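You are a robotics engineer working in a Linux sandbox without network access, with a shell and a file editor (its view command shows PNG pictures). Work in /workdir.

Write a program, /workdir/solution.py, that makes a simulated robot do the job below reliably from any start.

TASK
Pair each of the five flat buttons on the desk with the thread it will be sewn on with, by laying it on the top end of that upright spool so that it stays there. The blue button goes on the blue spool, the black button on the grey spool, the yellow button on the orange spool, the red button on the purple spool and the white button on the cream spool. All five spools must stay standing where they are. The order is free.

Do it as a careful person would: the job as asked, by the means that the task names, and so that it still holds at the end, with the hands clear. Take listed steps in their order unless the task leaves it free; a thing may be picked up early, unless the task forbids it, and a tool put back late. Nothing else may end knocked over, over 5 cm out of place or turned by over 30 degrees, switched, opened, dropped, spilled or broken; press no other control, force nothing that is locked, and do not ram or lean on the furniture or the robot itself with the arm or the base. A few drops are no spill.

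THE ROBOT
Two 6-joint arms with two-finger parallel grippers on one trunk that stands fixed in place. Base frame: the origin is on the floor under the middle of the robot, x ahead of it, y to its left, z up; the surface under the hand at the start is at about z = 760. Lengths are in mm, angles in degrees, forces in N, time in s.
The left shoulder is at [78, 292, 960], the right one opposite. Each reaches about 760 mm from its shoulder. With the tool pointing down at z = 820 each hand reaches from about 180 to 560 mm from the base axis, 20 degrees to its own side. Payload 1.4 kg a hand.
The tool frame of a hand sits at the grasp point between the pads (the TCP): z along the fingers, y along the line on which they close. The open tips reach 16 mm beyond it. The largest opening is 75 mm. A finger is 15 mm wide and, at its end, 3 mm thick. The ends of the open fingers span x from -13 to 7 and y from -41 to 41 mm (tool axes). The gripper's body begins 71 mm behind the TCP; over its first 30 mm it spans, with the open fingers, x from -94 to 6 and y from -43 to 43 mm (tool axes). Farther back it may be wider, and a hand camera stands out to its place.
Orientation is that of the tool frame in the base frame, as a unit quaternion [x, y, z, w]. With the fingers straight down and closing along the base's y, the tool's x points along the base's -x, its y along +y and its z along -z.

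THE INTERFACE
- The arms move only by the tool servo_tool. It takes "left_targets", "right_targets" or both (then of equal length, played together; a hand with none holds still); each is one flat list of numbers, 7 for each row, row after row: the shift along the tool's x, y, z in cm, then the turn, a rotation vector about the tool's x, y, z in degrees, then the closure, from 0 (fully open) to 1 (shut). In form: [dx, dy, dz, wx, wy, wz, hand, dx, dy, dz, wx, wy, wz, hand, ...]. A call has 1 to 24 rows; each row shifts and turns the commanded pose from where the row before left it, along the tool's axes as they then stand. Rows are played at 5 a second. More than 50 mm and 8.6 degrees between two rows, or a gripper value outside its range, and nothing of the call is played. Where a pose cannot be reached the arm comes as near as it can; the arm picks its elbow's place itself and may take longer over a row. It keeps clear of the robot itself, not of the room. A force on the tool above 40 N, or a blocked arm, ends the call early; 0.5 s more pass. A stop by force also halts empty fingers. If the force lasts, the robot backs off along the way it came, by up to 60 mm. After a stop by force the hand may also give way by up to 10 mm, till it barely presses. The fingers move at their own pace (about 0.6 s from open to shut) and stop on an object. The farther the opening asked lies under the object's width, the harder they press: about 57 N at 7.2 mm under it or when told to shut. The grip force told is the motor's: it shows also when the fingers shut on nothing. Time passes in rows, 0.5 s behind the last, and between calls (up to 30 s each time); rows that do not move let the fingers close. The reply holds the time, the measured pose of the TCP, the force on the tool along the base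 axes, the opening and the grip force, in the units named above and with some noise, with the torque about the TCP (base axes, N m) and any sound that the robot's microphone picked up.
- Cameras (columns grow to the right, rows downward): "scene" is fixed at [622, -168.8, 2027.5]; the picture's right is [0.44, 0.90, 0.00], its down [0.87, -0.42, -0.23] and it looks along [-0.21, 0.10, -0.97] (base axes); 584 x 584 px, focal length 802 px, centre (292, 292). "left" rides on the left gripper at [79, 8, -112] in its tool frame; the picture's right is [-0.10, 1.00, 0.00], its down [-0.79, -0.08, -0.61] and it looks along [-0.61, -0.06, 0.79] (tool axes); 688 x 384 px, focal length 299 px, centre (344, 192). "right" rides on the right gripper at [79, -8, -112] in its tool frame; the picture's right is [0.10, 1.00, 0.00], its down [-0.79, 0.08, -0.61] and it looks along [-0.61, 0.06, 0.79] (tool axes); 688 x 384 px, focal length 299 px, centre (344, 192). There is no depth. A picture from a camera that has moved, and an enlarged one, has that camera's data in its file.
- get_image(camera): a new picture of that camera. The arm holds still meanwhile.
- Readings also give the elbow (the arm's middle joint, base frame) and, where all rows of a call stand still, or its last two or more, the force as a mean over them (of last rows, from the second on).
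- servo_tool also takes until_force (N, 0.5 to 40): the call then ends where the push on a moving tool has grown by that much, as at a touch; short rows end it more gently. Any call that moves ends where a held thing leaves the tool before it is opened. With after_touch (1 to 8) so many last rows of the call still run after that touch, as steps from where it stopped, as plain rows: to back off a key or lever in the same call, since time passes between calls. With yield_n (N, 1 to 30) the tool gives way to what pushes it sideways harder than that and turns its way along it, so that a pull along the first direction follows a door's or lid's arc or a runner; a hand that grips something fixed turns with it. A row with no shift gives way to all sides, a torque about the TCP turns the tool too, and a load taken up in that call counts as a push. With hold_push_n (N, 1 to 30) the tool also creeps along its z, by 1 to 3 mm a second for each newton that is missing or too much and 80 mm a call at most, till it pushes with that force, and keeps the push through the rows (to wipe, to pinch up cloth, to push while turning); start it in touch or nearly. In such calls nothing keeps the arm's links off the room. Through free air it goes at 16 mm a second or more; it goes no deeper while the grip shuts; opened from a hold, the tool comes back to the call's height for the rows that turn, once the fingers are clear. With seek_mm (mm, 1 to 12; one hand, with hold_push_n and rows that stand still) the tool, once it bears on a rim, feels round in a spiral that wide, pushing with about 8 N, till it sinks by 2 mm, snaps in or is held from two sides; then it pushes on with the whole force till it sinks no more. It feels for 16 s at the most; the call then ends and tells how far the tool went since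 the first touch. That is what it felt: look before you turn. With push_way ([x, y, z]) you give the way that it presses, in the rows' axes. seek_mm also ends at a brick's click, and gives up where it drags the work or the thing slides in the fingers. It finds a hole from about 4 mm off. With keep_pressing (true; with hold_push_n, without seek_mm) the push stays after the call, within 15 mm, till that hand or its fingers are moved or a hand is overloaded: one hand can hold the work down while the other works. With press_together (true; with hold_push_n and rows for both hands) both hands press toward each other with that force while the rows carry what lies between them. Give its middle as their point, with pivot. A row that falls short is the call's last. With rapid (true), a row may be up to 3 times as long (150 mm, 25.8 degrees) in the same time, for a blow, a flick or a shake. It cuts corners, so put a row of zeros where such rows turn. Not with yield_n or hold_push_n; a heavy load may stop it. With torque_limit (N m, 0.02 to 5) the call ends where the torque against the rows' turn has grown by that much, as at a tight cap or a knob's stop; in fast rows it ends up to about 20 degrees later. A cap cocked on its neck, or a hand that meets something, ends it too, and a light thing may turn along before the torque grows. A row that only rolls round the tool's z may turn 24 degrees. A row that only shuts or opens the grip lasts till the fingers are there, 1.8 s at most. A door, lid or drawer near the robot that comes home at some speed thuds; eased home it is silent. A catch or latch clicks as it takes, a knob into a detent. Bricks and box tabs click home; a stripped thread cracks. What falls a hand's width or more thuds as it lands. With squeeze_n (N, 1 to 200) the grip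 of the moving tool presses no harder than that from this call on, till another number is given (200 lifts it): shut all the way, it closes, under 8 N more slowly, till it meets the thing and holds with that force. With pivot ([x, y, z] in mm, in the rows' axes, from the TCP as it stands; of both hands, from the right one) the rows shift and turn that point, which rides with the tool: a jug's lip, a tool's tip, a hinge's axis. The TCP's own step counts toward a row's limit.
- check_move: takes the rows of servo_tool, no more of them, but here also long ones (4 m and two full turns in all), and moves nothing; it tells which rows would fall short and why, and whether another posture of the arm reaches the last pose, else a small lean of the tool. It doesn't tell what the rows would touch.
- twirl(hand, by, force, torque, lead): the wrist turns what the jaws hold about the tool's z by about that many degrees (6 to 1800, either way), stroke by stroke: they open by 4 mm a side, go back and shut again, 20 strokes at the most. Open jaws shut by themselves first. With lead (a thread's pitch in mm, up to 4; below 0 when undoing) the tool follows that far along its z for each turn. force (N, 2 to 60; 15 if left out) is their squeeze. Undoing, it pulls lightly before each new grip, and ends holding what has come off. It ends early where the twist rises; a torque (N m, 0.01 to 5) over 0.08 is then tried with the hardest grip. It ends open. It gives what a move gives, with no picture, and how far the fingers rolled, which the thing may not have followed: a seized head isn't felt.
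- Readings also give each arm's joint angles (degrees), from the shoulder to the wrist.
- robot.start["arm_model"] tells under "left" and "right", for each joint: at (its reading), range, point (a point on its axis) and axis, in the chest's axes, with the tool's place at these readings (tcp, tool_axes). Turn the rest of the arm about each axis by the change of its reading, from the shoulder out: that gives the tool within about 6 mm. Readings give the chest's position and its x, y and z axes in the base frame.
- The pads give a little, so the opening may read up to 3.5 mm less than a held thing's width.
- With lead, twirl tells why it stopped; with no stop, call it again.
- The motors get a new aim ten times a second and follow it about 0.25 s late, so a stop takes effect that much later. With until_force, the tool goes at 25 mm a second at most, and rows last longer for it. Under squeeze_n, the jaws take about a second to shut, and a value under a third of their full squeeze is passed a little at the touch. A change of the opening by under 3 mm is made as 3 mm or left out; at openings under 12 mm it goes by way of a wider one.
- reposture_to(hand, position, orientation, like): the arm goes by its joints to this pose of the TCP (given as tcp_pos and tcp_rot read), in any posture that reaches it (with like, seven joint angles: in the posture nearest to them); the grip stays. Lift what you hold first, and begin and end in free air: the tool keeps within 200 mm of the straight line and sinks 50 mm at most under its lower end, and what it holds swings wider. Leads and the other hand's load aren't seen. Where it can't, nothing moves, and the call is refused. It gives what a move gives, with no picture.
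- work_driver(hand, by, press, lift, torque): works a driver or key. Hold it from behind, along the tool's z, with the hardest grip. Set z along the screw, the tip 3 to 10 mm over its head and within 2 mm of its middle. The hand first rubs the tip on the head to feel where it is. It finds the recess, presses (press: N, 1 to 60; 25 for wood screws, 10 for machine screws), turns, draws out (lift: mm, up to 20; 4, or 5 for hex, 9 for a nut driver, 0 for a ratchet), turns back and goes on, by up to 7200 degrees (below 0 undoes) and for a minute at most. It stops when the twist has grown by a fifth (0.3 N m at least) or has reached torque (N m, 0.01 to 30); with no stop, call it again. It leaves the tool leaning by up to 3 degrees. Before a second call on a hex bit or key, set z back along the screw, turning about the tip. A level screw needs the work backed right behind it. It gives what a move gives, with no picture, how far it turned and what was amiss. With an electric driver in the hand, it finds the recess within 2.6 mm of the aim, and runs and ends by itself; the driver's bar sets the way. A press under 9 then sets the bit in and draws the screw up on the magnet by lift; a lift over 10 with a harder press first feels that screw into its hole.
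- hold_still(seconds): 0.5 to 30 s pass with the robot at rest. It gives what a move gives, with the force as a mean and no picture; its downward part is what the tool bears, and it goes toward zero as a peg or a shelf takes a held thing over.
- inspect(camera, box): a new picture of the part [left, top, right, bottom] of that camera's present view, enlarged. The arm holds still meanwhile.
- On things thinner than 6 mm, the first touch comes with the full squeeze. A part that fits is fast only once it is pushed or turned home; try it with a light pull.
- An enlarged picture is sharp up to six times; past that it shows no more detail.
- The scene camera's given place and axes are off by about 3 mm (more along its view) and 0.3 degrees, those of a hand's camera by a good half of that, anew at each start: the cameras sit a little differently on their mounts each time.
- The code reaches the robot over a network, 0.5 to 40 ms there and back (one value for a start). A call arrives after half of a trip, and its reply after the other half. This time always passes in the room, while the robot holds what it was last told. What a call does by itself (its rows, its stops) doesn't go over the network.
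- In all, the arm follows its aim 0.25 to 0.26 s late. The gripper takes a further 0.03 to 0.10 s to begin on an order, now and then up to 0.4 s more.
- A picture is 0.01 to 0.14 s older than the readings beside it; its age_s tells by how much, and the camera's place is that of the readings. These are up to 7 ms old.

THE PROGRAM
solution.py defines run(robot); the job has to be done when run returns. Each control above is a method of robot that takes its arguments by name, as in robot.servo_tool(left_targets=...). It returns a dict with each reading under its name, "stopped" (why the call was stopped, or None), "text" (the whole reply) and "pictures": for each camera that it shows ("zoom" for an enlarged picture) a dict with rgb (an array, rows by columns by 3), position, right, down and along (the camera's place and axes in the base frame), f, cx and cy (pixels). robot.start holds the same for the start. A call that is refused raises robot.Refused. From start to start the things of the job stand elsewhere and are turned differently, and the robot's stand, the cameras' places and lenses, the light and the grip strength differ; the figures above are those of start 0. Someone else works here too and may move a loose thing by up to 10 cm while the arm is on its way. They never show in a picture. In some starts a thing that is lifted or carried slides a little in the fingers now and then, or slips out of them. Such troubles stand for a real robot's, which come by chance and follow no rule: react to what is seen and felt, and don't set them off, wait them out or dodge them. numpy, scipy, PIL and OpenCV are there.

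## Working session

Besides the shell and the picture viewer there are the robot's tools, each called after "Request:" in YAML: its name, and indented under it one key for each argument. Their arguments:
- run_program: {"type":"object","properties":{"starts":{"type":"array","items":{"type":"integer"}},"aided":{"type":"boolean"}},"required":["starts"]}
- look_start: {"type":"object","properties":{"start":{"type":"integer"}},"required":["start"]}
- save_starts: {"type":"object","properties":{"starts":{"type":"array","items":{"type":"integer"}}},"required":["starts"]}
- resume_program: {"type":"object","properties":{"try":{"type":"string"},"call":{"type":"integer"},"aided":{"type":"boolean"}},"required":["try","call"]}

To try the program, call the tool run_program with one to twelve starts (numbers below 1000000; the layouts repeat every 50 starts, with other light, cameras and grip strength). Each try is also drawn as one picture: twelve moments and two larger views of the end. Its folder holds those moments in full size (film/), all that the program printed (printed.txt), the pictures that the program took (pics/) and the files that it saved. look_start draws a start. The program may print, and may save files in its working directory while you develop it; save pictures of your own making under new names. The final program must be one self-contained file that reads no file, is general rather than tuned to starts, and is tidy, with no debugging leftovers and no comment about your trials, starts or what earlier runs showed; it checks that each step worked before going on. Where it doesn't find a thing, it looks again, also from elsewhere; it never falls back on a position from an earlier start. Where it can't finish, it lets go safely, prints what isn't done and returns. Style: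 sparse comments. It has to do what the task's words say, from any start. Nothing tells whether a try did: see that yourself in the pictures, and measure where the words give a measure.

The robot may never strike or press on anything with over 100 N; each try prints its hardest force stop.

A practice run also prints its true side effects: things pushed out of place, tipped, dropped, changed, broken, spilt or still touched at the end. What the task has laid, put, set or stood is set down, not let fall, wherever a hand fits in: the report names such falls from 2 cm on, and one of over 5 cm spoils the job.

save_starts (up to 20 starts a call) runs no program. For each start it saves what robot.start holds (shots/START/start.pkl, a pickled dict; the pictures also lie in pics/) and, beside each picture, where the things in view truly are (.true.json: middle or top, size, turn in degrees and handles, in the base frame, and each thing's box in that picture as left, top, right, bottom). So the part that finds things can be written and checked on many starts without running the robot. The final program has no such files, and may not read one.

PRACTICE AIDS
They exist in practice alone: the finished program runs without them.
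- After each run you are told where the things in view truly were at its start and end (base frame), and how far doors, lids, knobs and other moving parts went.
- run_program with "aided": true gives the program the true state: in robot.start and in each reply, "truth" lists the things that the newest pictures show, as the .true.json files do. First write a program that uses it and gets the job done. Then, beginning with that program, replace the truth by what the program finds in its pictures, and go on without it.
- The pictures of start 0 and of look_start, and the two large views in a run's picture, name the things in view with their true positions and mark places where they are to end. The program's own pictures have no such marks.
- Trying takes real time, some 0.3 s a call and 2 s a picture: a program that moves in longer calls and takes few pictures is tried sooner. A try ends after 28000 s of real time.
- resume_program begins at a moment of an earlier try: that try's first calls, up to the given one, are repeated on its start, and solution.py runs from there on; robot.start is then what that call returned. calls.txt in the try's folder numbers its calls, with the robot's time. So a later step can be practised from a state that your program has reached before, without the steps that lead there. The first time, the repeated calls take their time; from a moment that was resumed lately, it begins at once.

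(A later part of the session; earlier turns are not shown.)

View /workdir/runs/010_start1/fits0.jpg

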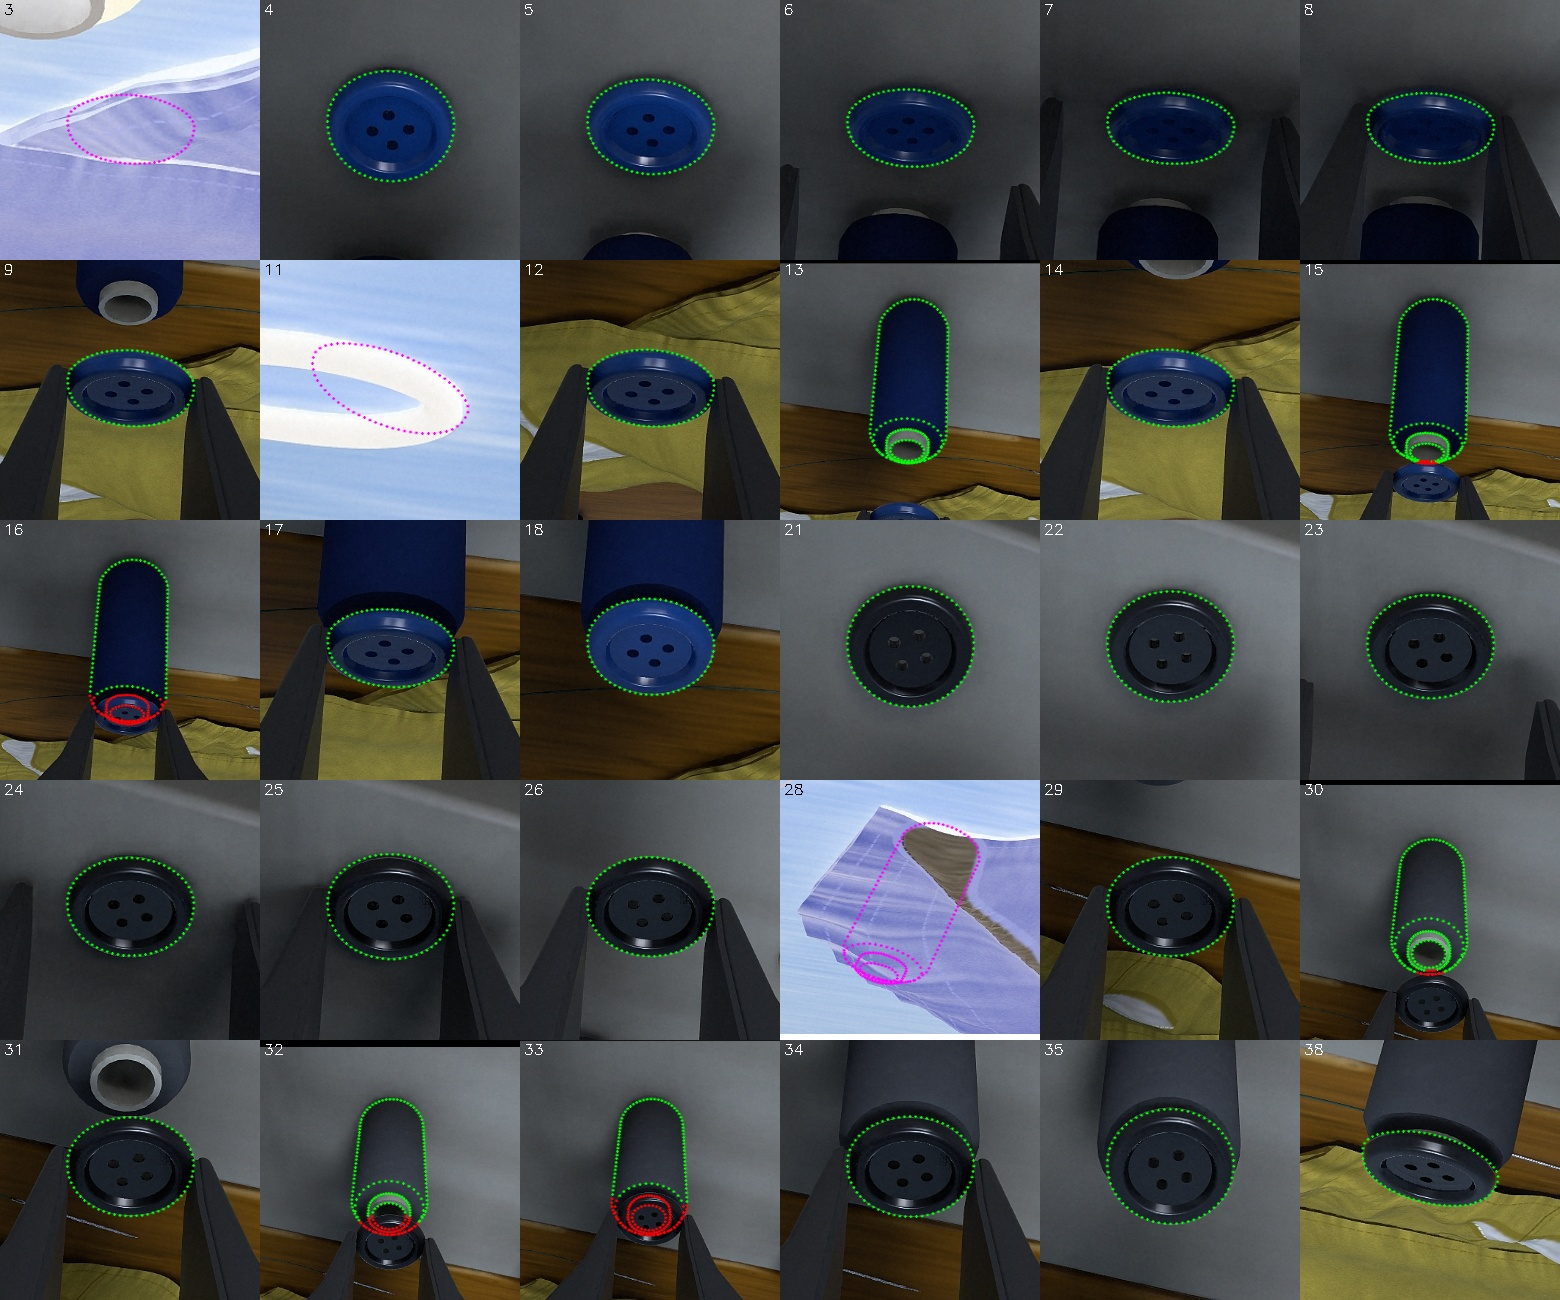

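```bash
cd /workdir && sed -n 1,150p runs/010_start1/log.txt | cut -c1-190
```

```text
  travel left to [225 500 960] miss[-1.5 -3.   0.9] t=3.6
  travel right to [ 225 -500  960] miss[ 0.3  1.  -0.2] t=6.1
    seen orange spool [589.1 -54.4 818. ] lean[-0.2 -0. ] sup[100 100  92  68] vis[100 100 100 100] m0.69 col[-17  59  66]
    seen blue spool [ 561.5 -246.5  818. ] lean[-0.3  0.3] sup[100 100 100  65] vis[100 100 100 100] m0.69 col[-40 -40 -74]
    seen purple spool [540.4 102.  818. ] lean[-0.   0.2] sup[100 100 100  71] vis[100 100 100 100] m0.68 col[-47  35 -77]
    seen grey spool [ 544.7 -157.4  818. ] lean[-0.2  0.4] sup[100 100  85  87] vis[100 100 100 100] m0.67 col[-54  -5 -11]
    seen cream spool [558.7 197.2 818. ] lean[-0.2  0.2] sup[ 75 100 100  87] vis[100 100 100 100] m0.57 col[-11   1   9]
    seen black button [ 372.3 -182.6  761.9] lean[-0.9  0.4] sup[100] vis[100] m0.88 col[ -4  -5 -12]
    seen yellow button [467.7 -93.9 761.9] lean[ 0.2 -0.5] sup[100] vis[100] m0.82 col[40 11 46]
    seen white button [434.4 272.4 761.9] lean[1.4 0.7] sup[100] vis[100] m0.80 col[53 -3 -6]
    seen red button [359.7  89.1 761.9] lean[-0.4  0.5] sup[98] vis[100] m0.72 col[ 7 86 -7]
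    seen blue button [ 521.5 -250.2  761.9] lean[-0.1 -0.1] sup[100] vis[100] m0.71 col[  8 -47 -63]
SURVEY lost set() paired [] real 18
PLAN blue right 30 4 real 19
  travel right to [ 431.7 -256.   869.9] miss[-2.8 -0.9  2.6] t=15.0
   #1 ok  blue spool [ 557.5 -242.8  822.5] lean[0.5 0.7] sup[100 100  98  87] vis[100 100 100 100] m0.65 col[-57 -35 -80] mv[ 0.1 -0.1]
   #1 ok  yellow button [460.1 -88.1 754.1] lean[ 3.5 -0.2] sup[95] vis[100] m0.72 col[ 46  14 150] mv[-0.3  0.6]
   #1 ok  blue button [ 518.8 -249.7  765.4] lean[0.1 1.7] sup[100] vis[100] m0.64 col[  6 -94 -79] mv[ 0.1 -0.5]
   #1 dshift[ 4.   1.7 -4.2] dtw[ 0.8  0.3 -3. ] shift[ 4.   1.7 -4.2] sd[3.3 2.1 1.9 0.6 1.1 0.6]
PLAN blue right 30 4 real 24
  travel right to [ 521.7 -250.7  861.9] miss[-1.1  0.3 -4.5] t=17.9
  step to [ 521.7 -250.7  841.9] miss[0.2 0.2 1.8] rot[ 0.2 -0.3 -0.2] F[0.3, -1.0, 2.5]
    seen ----- button [ 685.5 -448.2  757.5] lean[ 1.4 -0.2] sup[73] vis[100] m0.52 col[-83 -18 -55]
   #2 ok  grey spool [ 542.9 -158.9  818.3] lean[-0.3  0.5] sup[ 87 100  98  96] vis[100 100 100 100] m0.66 col[-39  -5 -10] mv[ 0. -0.]
   #2 ok  orange spool [586.7 -55.  818.8] lean[-0.3  0.4] sup[ 95 100  91  75] vis[100 100 100 100] m0.58 col[-9 50 48] mv[-0.1  0.1]
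   #2 ok  blue spool [ 561.  -247.9  817.7] lean[-0.3  0.3] sup[100 100  98  87] vis[100 100 100 100] m0.66 col[-68 -32 -78] mv[ 0.  -0.2]
   #2 ok  blue button [ 520.8 -251.9  761.9] lean[-0.4  0.8] sup[100] vis[100] m0.66 col[ 20 -93 -77] mv[-0.  0.]
   #2 OUT black button [ 697.  -214.5  761.9] lean[0.3 0.5] sup[85] vis[100] m0.42 col[-18   0   2] mv[0. 0.]
   #2 dshift[1.1 1.7 0.4] dtw[-0.3  0.4 -0.5] shift[ 5.1  3.4 -3.7] sd[1.1 0.8 0.6 0.2 0.4 0.4]
   #3 LOOKFAIL ('button', 'black') button [ 686.5 -217.3  767. ] lean[-1.5 -1.1] sup[51] vis[100] m0.32 col[-20   0   2]
  step to [ 521.6 -250.7  829.9] miss[-0.1  0.8  0.5] rot[ 0.   0.3 -0.3] F[0.3, 0.3, 2.6]
   #4 ok  blue button [ 520.9 -252.4  762.7] lean[-0.1  0.1] sup[100] vis[100] m0.59 col[  15 -107  -82] mv[-0.1 -0.3]
   #4 dshift[ 0.1  1.3 -0.2] dtw[0. 0. 0.] shift[ 5.2  4.7 -3.9] sd[1.  1.  0.7 0.3 0.4 0.4]
   target in tool [36.5 -2.5 74.9] tip z 68.2
  HOME blue h=68 None miss[-0.3  2.3  0.1]
  step to [ 521.5 -250.9  796.9] miss[0.3 1.  0.6] rot[-0.   0.2  0.1] F[-0.4, 0.3, 2.2]
   #5 ok  blue button [ 521.1 -251.1  762.2] lean[-0.   0.2] sup[100] vis[100] m0.56 col[   5 -104  -81] mv[-0.1 -0. ]
   #5 dshift[ 0.2  0.1 -0.1] dtw[0. 0. 0.] shift[ 5.4  4.8 -4. ] sd[1.  1.  0.8 0.4 0.5 0.5]
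   target in tool [21.  -1.2 45.8] tip z 35.2
  HOME blue h=35 None miss[0.6 1.2 0.2]
  step to [ 521.4 -251.   771.9] miss[ 0.2 -0.6 -0.5] rot[-0.2 -0.4  0. ] F[0.3, -0.8, 2.7]
   #6 ok  blue button [ 520.3 -251.1  762.5] lean[ 0.4 -1.1] sup[100] vis[100] m0.48 col[ -4 -92 -85] mv[-0. -0.]
   #6 dshift[-0.  0.  0.] dtw[ 0.  -0.1  0. ] shift[ 5.4  4.8 -3.9] sd[1.1 1.  0.8 0.5 0.5 0.6]
   target in tool [ 7.7  0.9 23.6] tip z 9.3
  HOME blue h=10 None miss[ 0.2 -0.8 -0.7]
  step to [ 521.4 -251.   764.9] miss[-2.   1.5 -1.6] rot[-0.2  0.3  0.3] F[-6.9, -1.1, 0.4]
  step to [ 521.4 -251.   761.9] miss[-0.7 -0.3 -0.7] rot[ 0.2  0.1 -0.2] F[-1.8, 0.2, 1.6]
  step to [ 521.4 -251.   758.9] miss[-0.3  0.9 -0.2] rot[-0.1  0.1  0.3] F[-2.3, 0.1, 1.5]
  step to [ 521.4 -251.   755.9] miss[-0.2 -0.7  2.8] rot[-0.2  0.   0. ] F[-0.9, 0.2, 4.4]
   #7 ok  blue button [ 522.4 -250.5  761.3] lean[ 0.2 -1. ] sup[92] vis[100] m0.41 col[ -6 -77 -90] mv[0.2 0. ]
   #7 dshift[-0.4 -0.4  0.3] dtw[ 0.  -0.2 -0. ] shift[ 5.   4.4 -3.6] sd[1.1 1.  0.7 0.6 0.6 0.7]
   target in tool [ 0.6  1.1 13.2] tip z -3.2
  gap 0 -> 20.5 force 21.1 
   #8 HELD slid=False [ 1.3  0.6 12.9] axis[-29.3   0.1 -49.2] fit[ 1.1  0.4 13. ] [-29.9  -0.2] open 20.5 sup0.89 m0.43
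  step to [ 519.2 -251.7  861.9] miss[-1.7  0.4 -3. ] rot[-0.1  0.5  0.1] F[0.4, -0.2, -3.1]
   #9 HELD slid=False [ 0.9  0.6 13.2] axis[-28.5  -0.3 -49.7] fit[ 0.6  0.7 14.5] [-26.8  -1.3] open 20.5 sup0.81 m0.57
  travel right to [ 561.7 -246.8  861.9] miss[-1.1  0.6  2.6] t=33.3
    seen ----- button [ 716.8 -299.2  769.6] lean[-0.9 -0.4] sup[85] vis[100] m0.59 col[104  -9 -72]
   #10 ok  grey spool [ 544.9 -157.5  818.7] lean[-0.2  0.2] sup[ 87 100 100  93] vis[100 100  90 100] m0.63 col[-34  -6 -12] mv[-0. -0.]
   #10 ok  orange spool [589.2 -54.7 819.2] lean[-0.5  0.6] sup[ 97 100  97  96] vis[100 100 100 100] m0.61 col[-9 53 53] mv[ 0. -0.]
   #10 ok  blue spool [ 561.9 -246.6  818.3] lean[-0.1  0.1] sup[100 100 100  93] vis[100 100  91 100] m0.64 col[-56 -38 -75] mv[-0.   0.1]
   #10 OUT blue button [ 704.4 -462.5  742.7] lean[ 0.5 -0.2] sup[73] vis[100] m0.47 col[-61 -13 -56] mv[0. 0.]
   #10 dshift[ 0.   0.  -0.3] dtw[-0.1  0.2  0.1] shift[ 5.1  4.5 -3.9] sd[1.1 0.8 0.6 0.2 0.3 0.4]
   #11 LOOKFAIL ('button', 'blue') button [ 723.1 -474.7  728.8] lean[ 1.3 -2.2] sup[29] vis[100] m0.19 col[-41 -12 -45]
   #12 HELD slid=False [ 0.9  0.6 13.2] axis[-28.5  -0.3 -49.7] fit[-0.4  0.7 16. ] [-26.3  -1. ] open 20.5 sup0.75 m0.57
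  step to [ 561.7 -246.7  842. ] miss[-0.3  0.8  1.9] rot[-0.1 -0.2  0.1] F[2.8, -0.3, 2.0]
   #13 ok  blue spool [ 561.3 -246.5  818.4] lean[0.  0.2] sup[100 100  95  68] vis[100 100 100 100] m0.60 col[-69 -39 -82] mv[-0.  0.]
   #13 dshift[ 0.2 -0.2 -0.2] dtw[0. 0. 0.] shift[ 5.2  4.3 -4.1] sd[0.9 0.9 0.5 0.2 0.3 0.4]
   target in tool [14.6  0.2 36.9] tip z 80.4
  HOME blue h=24 None miss[-0.   0.4  1.4]
   #14 HELD slid=False [ 0.9  0.6 13.2] axis[-28.5  -0.3 -49.7] fit[-0.2  0.6 15.8] [-26.2  -1.5] open 20.5 sup0.81 m0.57
  step to [ 561.6 -246.7  827. ] miss[0.1 0.5 0.5] rot[-0.  -0.3  0.1] F[-0.5, 0.2, 3.7]
   #15 ok  blue spool [ 561.4 -246.8  817.5] lean[-0.   0.1] sup[100 100  95  82] vis[81 87 95 90] m0.53 col[-96 -30 -85] mv[-0.2 -0. ]
   #15 dshift[0.1 0.2 0.4] dtw[-0.  0.  0.] shift[ 5.3  4.5 -3.8] sd[0.8 0.9 0.4 0.2 0.3 0.5]
   target in tool [ 6.9  0.2 22.8] tip z 64.3
  HOME blue h=9 None miss[0.4 0.4 0.3]
  step to [ 561.4 -246.7  823.8] miss[0.2 0.8 0.4] rot[0.1 0.  0.3] F[-0.2, -0.5, 1.9]
  step to [ 561.4 -246.7  820.7] miss[0.  1.  0.3] rot[0.  0.3 0.3] F[2.0, 0.0, 2.3]
  step to [ 561.4 -246.7  819. ] miss[-0.3 -0.6 -0.5] rot[0. 0. 0.] F[-0.7, 0.4, 0.2]
   #16 ok  blue spool [ 560.9 -247.8  819.3] lean[-0.   0.5] sup[  0   0 100 100] vis[ 0  0 76 40] m0.25 col[-151  -14  -71] mv[ 0.2 -0. ]
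   #16 dshift[-0.2  0.9 -0.5] dtw[ 0.  0. -0.] shift[ 5.2  5.4 -4.2] sd[0.9 1.  0.5 0.3 0.4 0.6]
   target in tool [ 1.2  0.3 15.2] tip z 54.9
   #17 HELD slid=False [ 0.9  0.6 13.2] axis[-28.5  -0.3 -49.7] fit[-0.2  0.7 15.7] [-25.7  -1.4] open 20.5 sup0.81 m0.50
  gap 40.0 -> 40.3 force 0.1 
  step to [ 558.  -247.   861.9] miss[-2.4  0.4 -5.2] rot[-0.   0.7 -0. ] F[0.3, 0.1, -2.4]
   #18 ok  blue button [ 558.2 -246.   822.4] lean[-0.1  0.8] sup[100] vis[100] m0.67 col[ 89 -71 -88] mv[-0.6  0. ]
   #18 dshift[ 1.4 -0.9 -0.9] dtw[-0.   0.2  0. ] shift[ 6.5  4.5 -5.1] sd[1.1 1.  0.8 0.5 0.5 0.7]
   target in tool [19.7  0.5 49.3] tip z 95.7
  travel right to [ 457.5 -258.   910. ] miss[ 1.4  1.3 -1.6] t=44.7
  travel right to [ 225 -500  960] miss[ 2.3  1.4 -0.9] t=47.6
    seen orange spool [589.1 -54.4 818. ] lean[-0.2  0. ] sup[100 100  93  68] vis[100 100 100 100] m0.69 col[-17  59  66]
    seen purple spool [540.4 102.  818. ] lean[-0.   0.2] sup[ 97 100 100  71] vis[100 100 100 100] m0.68 col[-47  34 -77]
    seen grey spool [ 544.7 -157.3  818. ] lean[-0.2  0.3] sup[100 100  88  87] vis[100 100 100 100] m0.68 col[-55  -5 -10]
    seen cream spool [558.7 197.2 818. ] lean[-0.3  0.1] sup[ 75 100  98  90] vis[100 100 100 100] m0.57 col[-11   2   9]
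    seen blue spool [ 559.4 -247.2  818. ] lean[-1.9  3.1] sup[100  16  69  90] vis[100 100 100 100] m0.44 col[ 22 -48 -63]
    seen ----- spool [ 670.9 -142.1  818. ] lean[ 2.2 -0. ] sup[56 37 68 65] vis[100 100 100 100] m0.25 col[ 4  1 -1]
    seen black button [ 372.3 -182.6  761.9] lean[-0.9  0.4] sup[100] vis[100] m0.88 col[ -4  -5 -12]
    seen yellow button [467.7 -93.9 761.9] lean[ 0.2 -0.5] sup[100] vis[100] m0.82 col[40 12 46]
    seen white button [434.4 272.4 761.9] lean[1.5 0.6] sup[100] vis[100] m0.80 col[53 -3 -6]
    seen red button [359.7  89.1 761.9] lean[-0.4  0.7] sup[100] vis[100] m0.71 col[ 7 86 -7]
SURVEY lost {('button', 'blue')} paired [] real 85
PLAN black right 12 12 real 85
  travel right to [ 284.4 -201.8  869.9] miss[-2.8 -0.9  0.3] t=55.8
   #19 ok  yellow button [487.1 -81.9 743.6] lean[1.2 0.6] sup[100] vis[100] m0.78 col[ 50  13 121] mv[0.1 0.1]
   #19 ok  black button [ 373.7 -181.2  760.3] lean[ 0.3 -0.6] sup[100] vis[100] m0.62 col[-53 -12 -17] mv[-0.1 -0.1]
   #19 dshift[-2.9 -1.   3.3] dtw[-0.   0.  -0.5] shift[ 3.7  3.5 -1.8] sd[4.8 4.6 8.1 2.1 2.1 0.8]
PLAN black right 12 12 real 90
  travel right to [ 372.2 -182.7  861.9] miss[-3.4  2.5  2.2] t=58.1
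  step to [ 372.2 -182.7  841.9] miss[-0.4  1.3  1.7] rot[-0.1 -0.1 -0.1] F[-0.7, 0.5, 1.5]
   #20 ok  grey spool [ 542.5 -160.3  819.6] lean[-0.4  0.1] sup[ 95 100  96  73] vis[100 100  64  81] m0.49 col[-49  -4  -7] mv[-0.1 -0.1]
   #20 ok  black button [ 371.4 -184.1  764. ] lean[-0.4 -0. ] sup[100] vis[100] m0.78 col[-106  -11  -18] mv[0. 0.]
   #20 dshift[-0.1  1.8 -2.3] dtw[-0.3 -0.6  0.3] shift[ 3.6  5.3 -4.1] sd[1.3 1.6 2.4 0.8 0.8 0.5]
  step to [ 372.3 -182.7  829.9] miss[ 0.3 -0.1  0.3] rot[ 0.1 -0.1 -0.1] F[0.4, 1.7, 3.0]
   #21 ok  black button [ 371.4 -182.3  763. ] lean[ 0.2 -0.6] sup[100] vis[100] m0.65 col[-104  -11  -19] mv[-0.1  0.1]
   #21 dshift[ 0.2 -0.4 -0.5] dtw[ 0.  -0.1  0. ] shift[ 3.8  4.9 -4.6] sd[1.  1.5 1.6 0.8 0.6 0.5]
   target in tool [18.   0.8 80.8] tip z 67.8
  HOME black h=68 None miss[ 0.6 -0.7 -0.2]
  step to [ 372.2 -182.7  796.9] miss[-1.1  0.2 -1.9] rot[-0.   0.1  0. ] F[-1.9, -1.2, 1.4]
   #22 ok  black button [ 371.3 -181.1  761.8] lean[ 0.4 -0.6] sup[100] vis[100] m0.61 col[-76 -11 -17] mv[-0.2  0.2]
   #22 dshift[ 0.6 -1.5  0.3] dtw[0.1 0.  0. ] shift[ 4.5  3.4 -4.2] sd[1.  1.2 1.2 0.8 0.6 0.6]
   target in tool [ 9.2  1.3 47.3] tip z 33.2
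  HOME black h=35 None miss[-0.5 -1.5 -1.8]
  step to [ 372.  -182.4  771.9] miss[ 0.1 -0.4  1. ] rot[0.1 0.2 0.2] F[-0.3, -0.5, 2.4]
   #23 ok  black button [ 371.8 -182.1  761.8] lean[ 0.3 -0.7] sup[100] vis[100] m0.55 col[-80 -13 -18] mv[-0.   0.1]
   #23 dshift[ 0.  -0.4  0.2] dtw[ 0. -0.  0.] shift[ 4.5  3.  -4. ] sd[0.9 1.  1.  0.8 0.6 0.6]
   target in tool [ 5.7  1.1 25.1] tip z 10.8
  HOME black h=10 None miss[ 0.6 -1.   0.8]
  step to [ 372.  -182.4  764.9] miss[-1.1  0.3 -2.1] rot[-0.1  0.1 -0.1] F[0.9, -1.8, 1.4]
  step to [ 372.  -182.4  761.9] miss[-0.4 -0.7 -0.6] rot[-0.1  0.2  0. ] F[-3.6, -1.1, 1.4]
  step to [ 372.  -182.4  758.9] miss[ 0.9  0.4 -1.2] rot[ 0.2 -0.2 -0.1] F[-3.4, -1.1, 3.6]
  step to [ 372.  -182.4  755.9] miss[0.9 0.4 1.7] rot[ 0.1 -0.3  0. ] F[-5.0, -2.0, 4.2]
   #24 ok  black button [ 372.8 -183.1  761.2] lean[ 0.  -0.3] sup[100] vis[100] m0.51 col[-95 -14 -20] mv[ 0. -0.]
   #24 dshift[-0.5  0.8  0.4] dtw[-0. -0. -0.] shift[ 4.1  3.8 -3.6] sd[0.9 1.  0.9 0.8 0.7 0.7]
   target in tool [ 2.9 -0.8 10.8] tip z -3.9
  gap 0 -> 20.5 force 20.4 
   #25 HELD slid=True [ 2.7  0.5 11.7] axis[ -6.8  -0.9 -56.9] fit[ 2.7  0.5 11.7] [-6.8 -0.9] open 20.5 sup0.78 m0.38
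  step to [ 370.4 -182.3  861.9] miss[-1.4 -1.3 -2.6] rot[-0.3  0.6 -0. ] F[1.1, 0.1, -2.1]
   #26 HELD slid=False [ 2.7  0.5 11.2] axis[ -8.2  -0.5 -56.7] fit[ 2.9  0.4 11. ] [-11.4   0.1] open 20.5 sup0.94 m0.62
  travel right to [ 544.7 -157.4  861.9] miss[-1.5  2.1  4.3] t=73.2
   #27 ok  orange spool [589.3 -55.3 818.6] lean[0.1 0.3] sup[ 97 100  94  90] vis[100 100 100 100] m0.64 col[-7 55 56] mv[-0.1  0. ]
   #27 ok  grey spool [ 544.4 -158.6  818.9] lean[-0.   0.4] sup[ 93 100 100  81] vis[100 100 100 100] m0.63 col[-51  -6 -12] mv[ 0.4 -0.1]
   #27 OUT cream spool [ 730.  -306.3  803.5] lean[1.2 1.6] sup[64  8 67 81] vis[100 100 100 100] m0.31 col[-4  0  5] mv[0. 0.]
   #27 ok  blue button [ 558.9 -247.3  821.9] lean[0.  1.4] sup[100] vis[100] m0.73 col[ 22 -61 -69] mv[-0.3  0. ]
   #27 dshift[ 1.   0.9 -0.8] dtw[0.1 0.4 0.3] shift[ 5.   4.7 -4.4] sd[1.  0.9 0.7 0.3 0.4 0.5]
   #28 LOOKFAIL ('spool', 'cream') spool [ 752.1 -310.6  795.5] lean[ 0.5 -1.4] sup[18 20 32 25] vis[100 100 100 100] m0.14 col[-3  1  3]
   #29 HELD slid=False [ 2.9  0.4 10.9] axis[ -9.1  -0.1 -56.6] fit[ 3.4  0.3 10. ] [-11.4   0.8] open 20.5 sup0.84 m0.50
  step to [ 545.1 -157.5  842. ] miss[-1.1  1.2 -0.7] rot[-0.   0.1  0.1] F[2.0, 1.0, 1.6]
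   #30 ok  grey spool [ 545.3 -157.6  818.2] lean[-0.  0.] sup[100 100 100  71] vis[ 93 100  91  87] m0.52 col[-69  -7 -13] mv[0.1 0. ]
   #30 dshift[-0.1  0.1 -0.1] dtw[-0. -0. -0.] shift[ 4.9  4.8 -4.5] sd[0.9 0.9 0.7 0.3 0.3 0.5]
   target in tool [ 6.9 -0.9 35.4] tip z 77.2
```

```bash
cd /workdir && grep -n "PLAN yellow\|!!!!\|coming in\|button: " runs/010_start1/log.txt | cut -c1-200 | head -40
```

```text
182:PLAN yellow right 30 16 real 151
190:PLAN yellow right 30 16 real 158
227:!!!! servo_tool t: 115.1
245:yellow button: the right arm was stopped: stopped in row 5 (right hand): the held thing left the tool; the commanded pose is now the measured one
305:the button has slid in the fingers; coming in again
319:the button has slid in the fingers; coming in again
423:the cream spool is not where it was; coming in again
552:PLAN yellow right 30 16 real 473
558:PLAN yellow right 30 16 real 480
608:the button has slid in the fingers; coming in again
649:yellow button: the yellow button is not where it was
793:blue button: the fingers hold no button
822:PLAN yellow left 42 -20 real 733
834:PLAN yellow left 42 -12 real 745
844:yellow button: the left arm cannot reach [592. -51. 888.]
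946:PLAN yellow left 42 -20 real 875
955:PLAN yellow left 42 -20 real 885
1002:the orange spool is not where it was; coming in again
1023:the orange spool cannot be found; coming in again
1041:the orange spool cannot be found; coming in again
1059:the orange spool cannot be found; coming in again
1077:yellow button: the orange spool cannot be found
1173:red button: the purple spool cannot be found
1253:red button: the purple spool cannot be found
1337:red button: the purple spool cannot be found
1408:white button: the white button cannot be found
1556:yellow button: the orange spool cannot be found
1636:red button: the purple spool cannot be found
1703:white button: the white button cannot be found
1822:yellow button: the orange spool cannot be found
1907:red button: the purple spool cannot be found
1987:white button: the white button cannot be found
```

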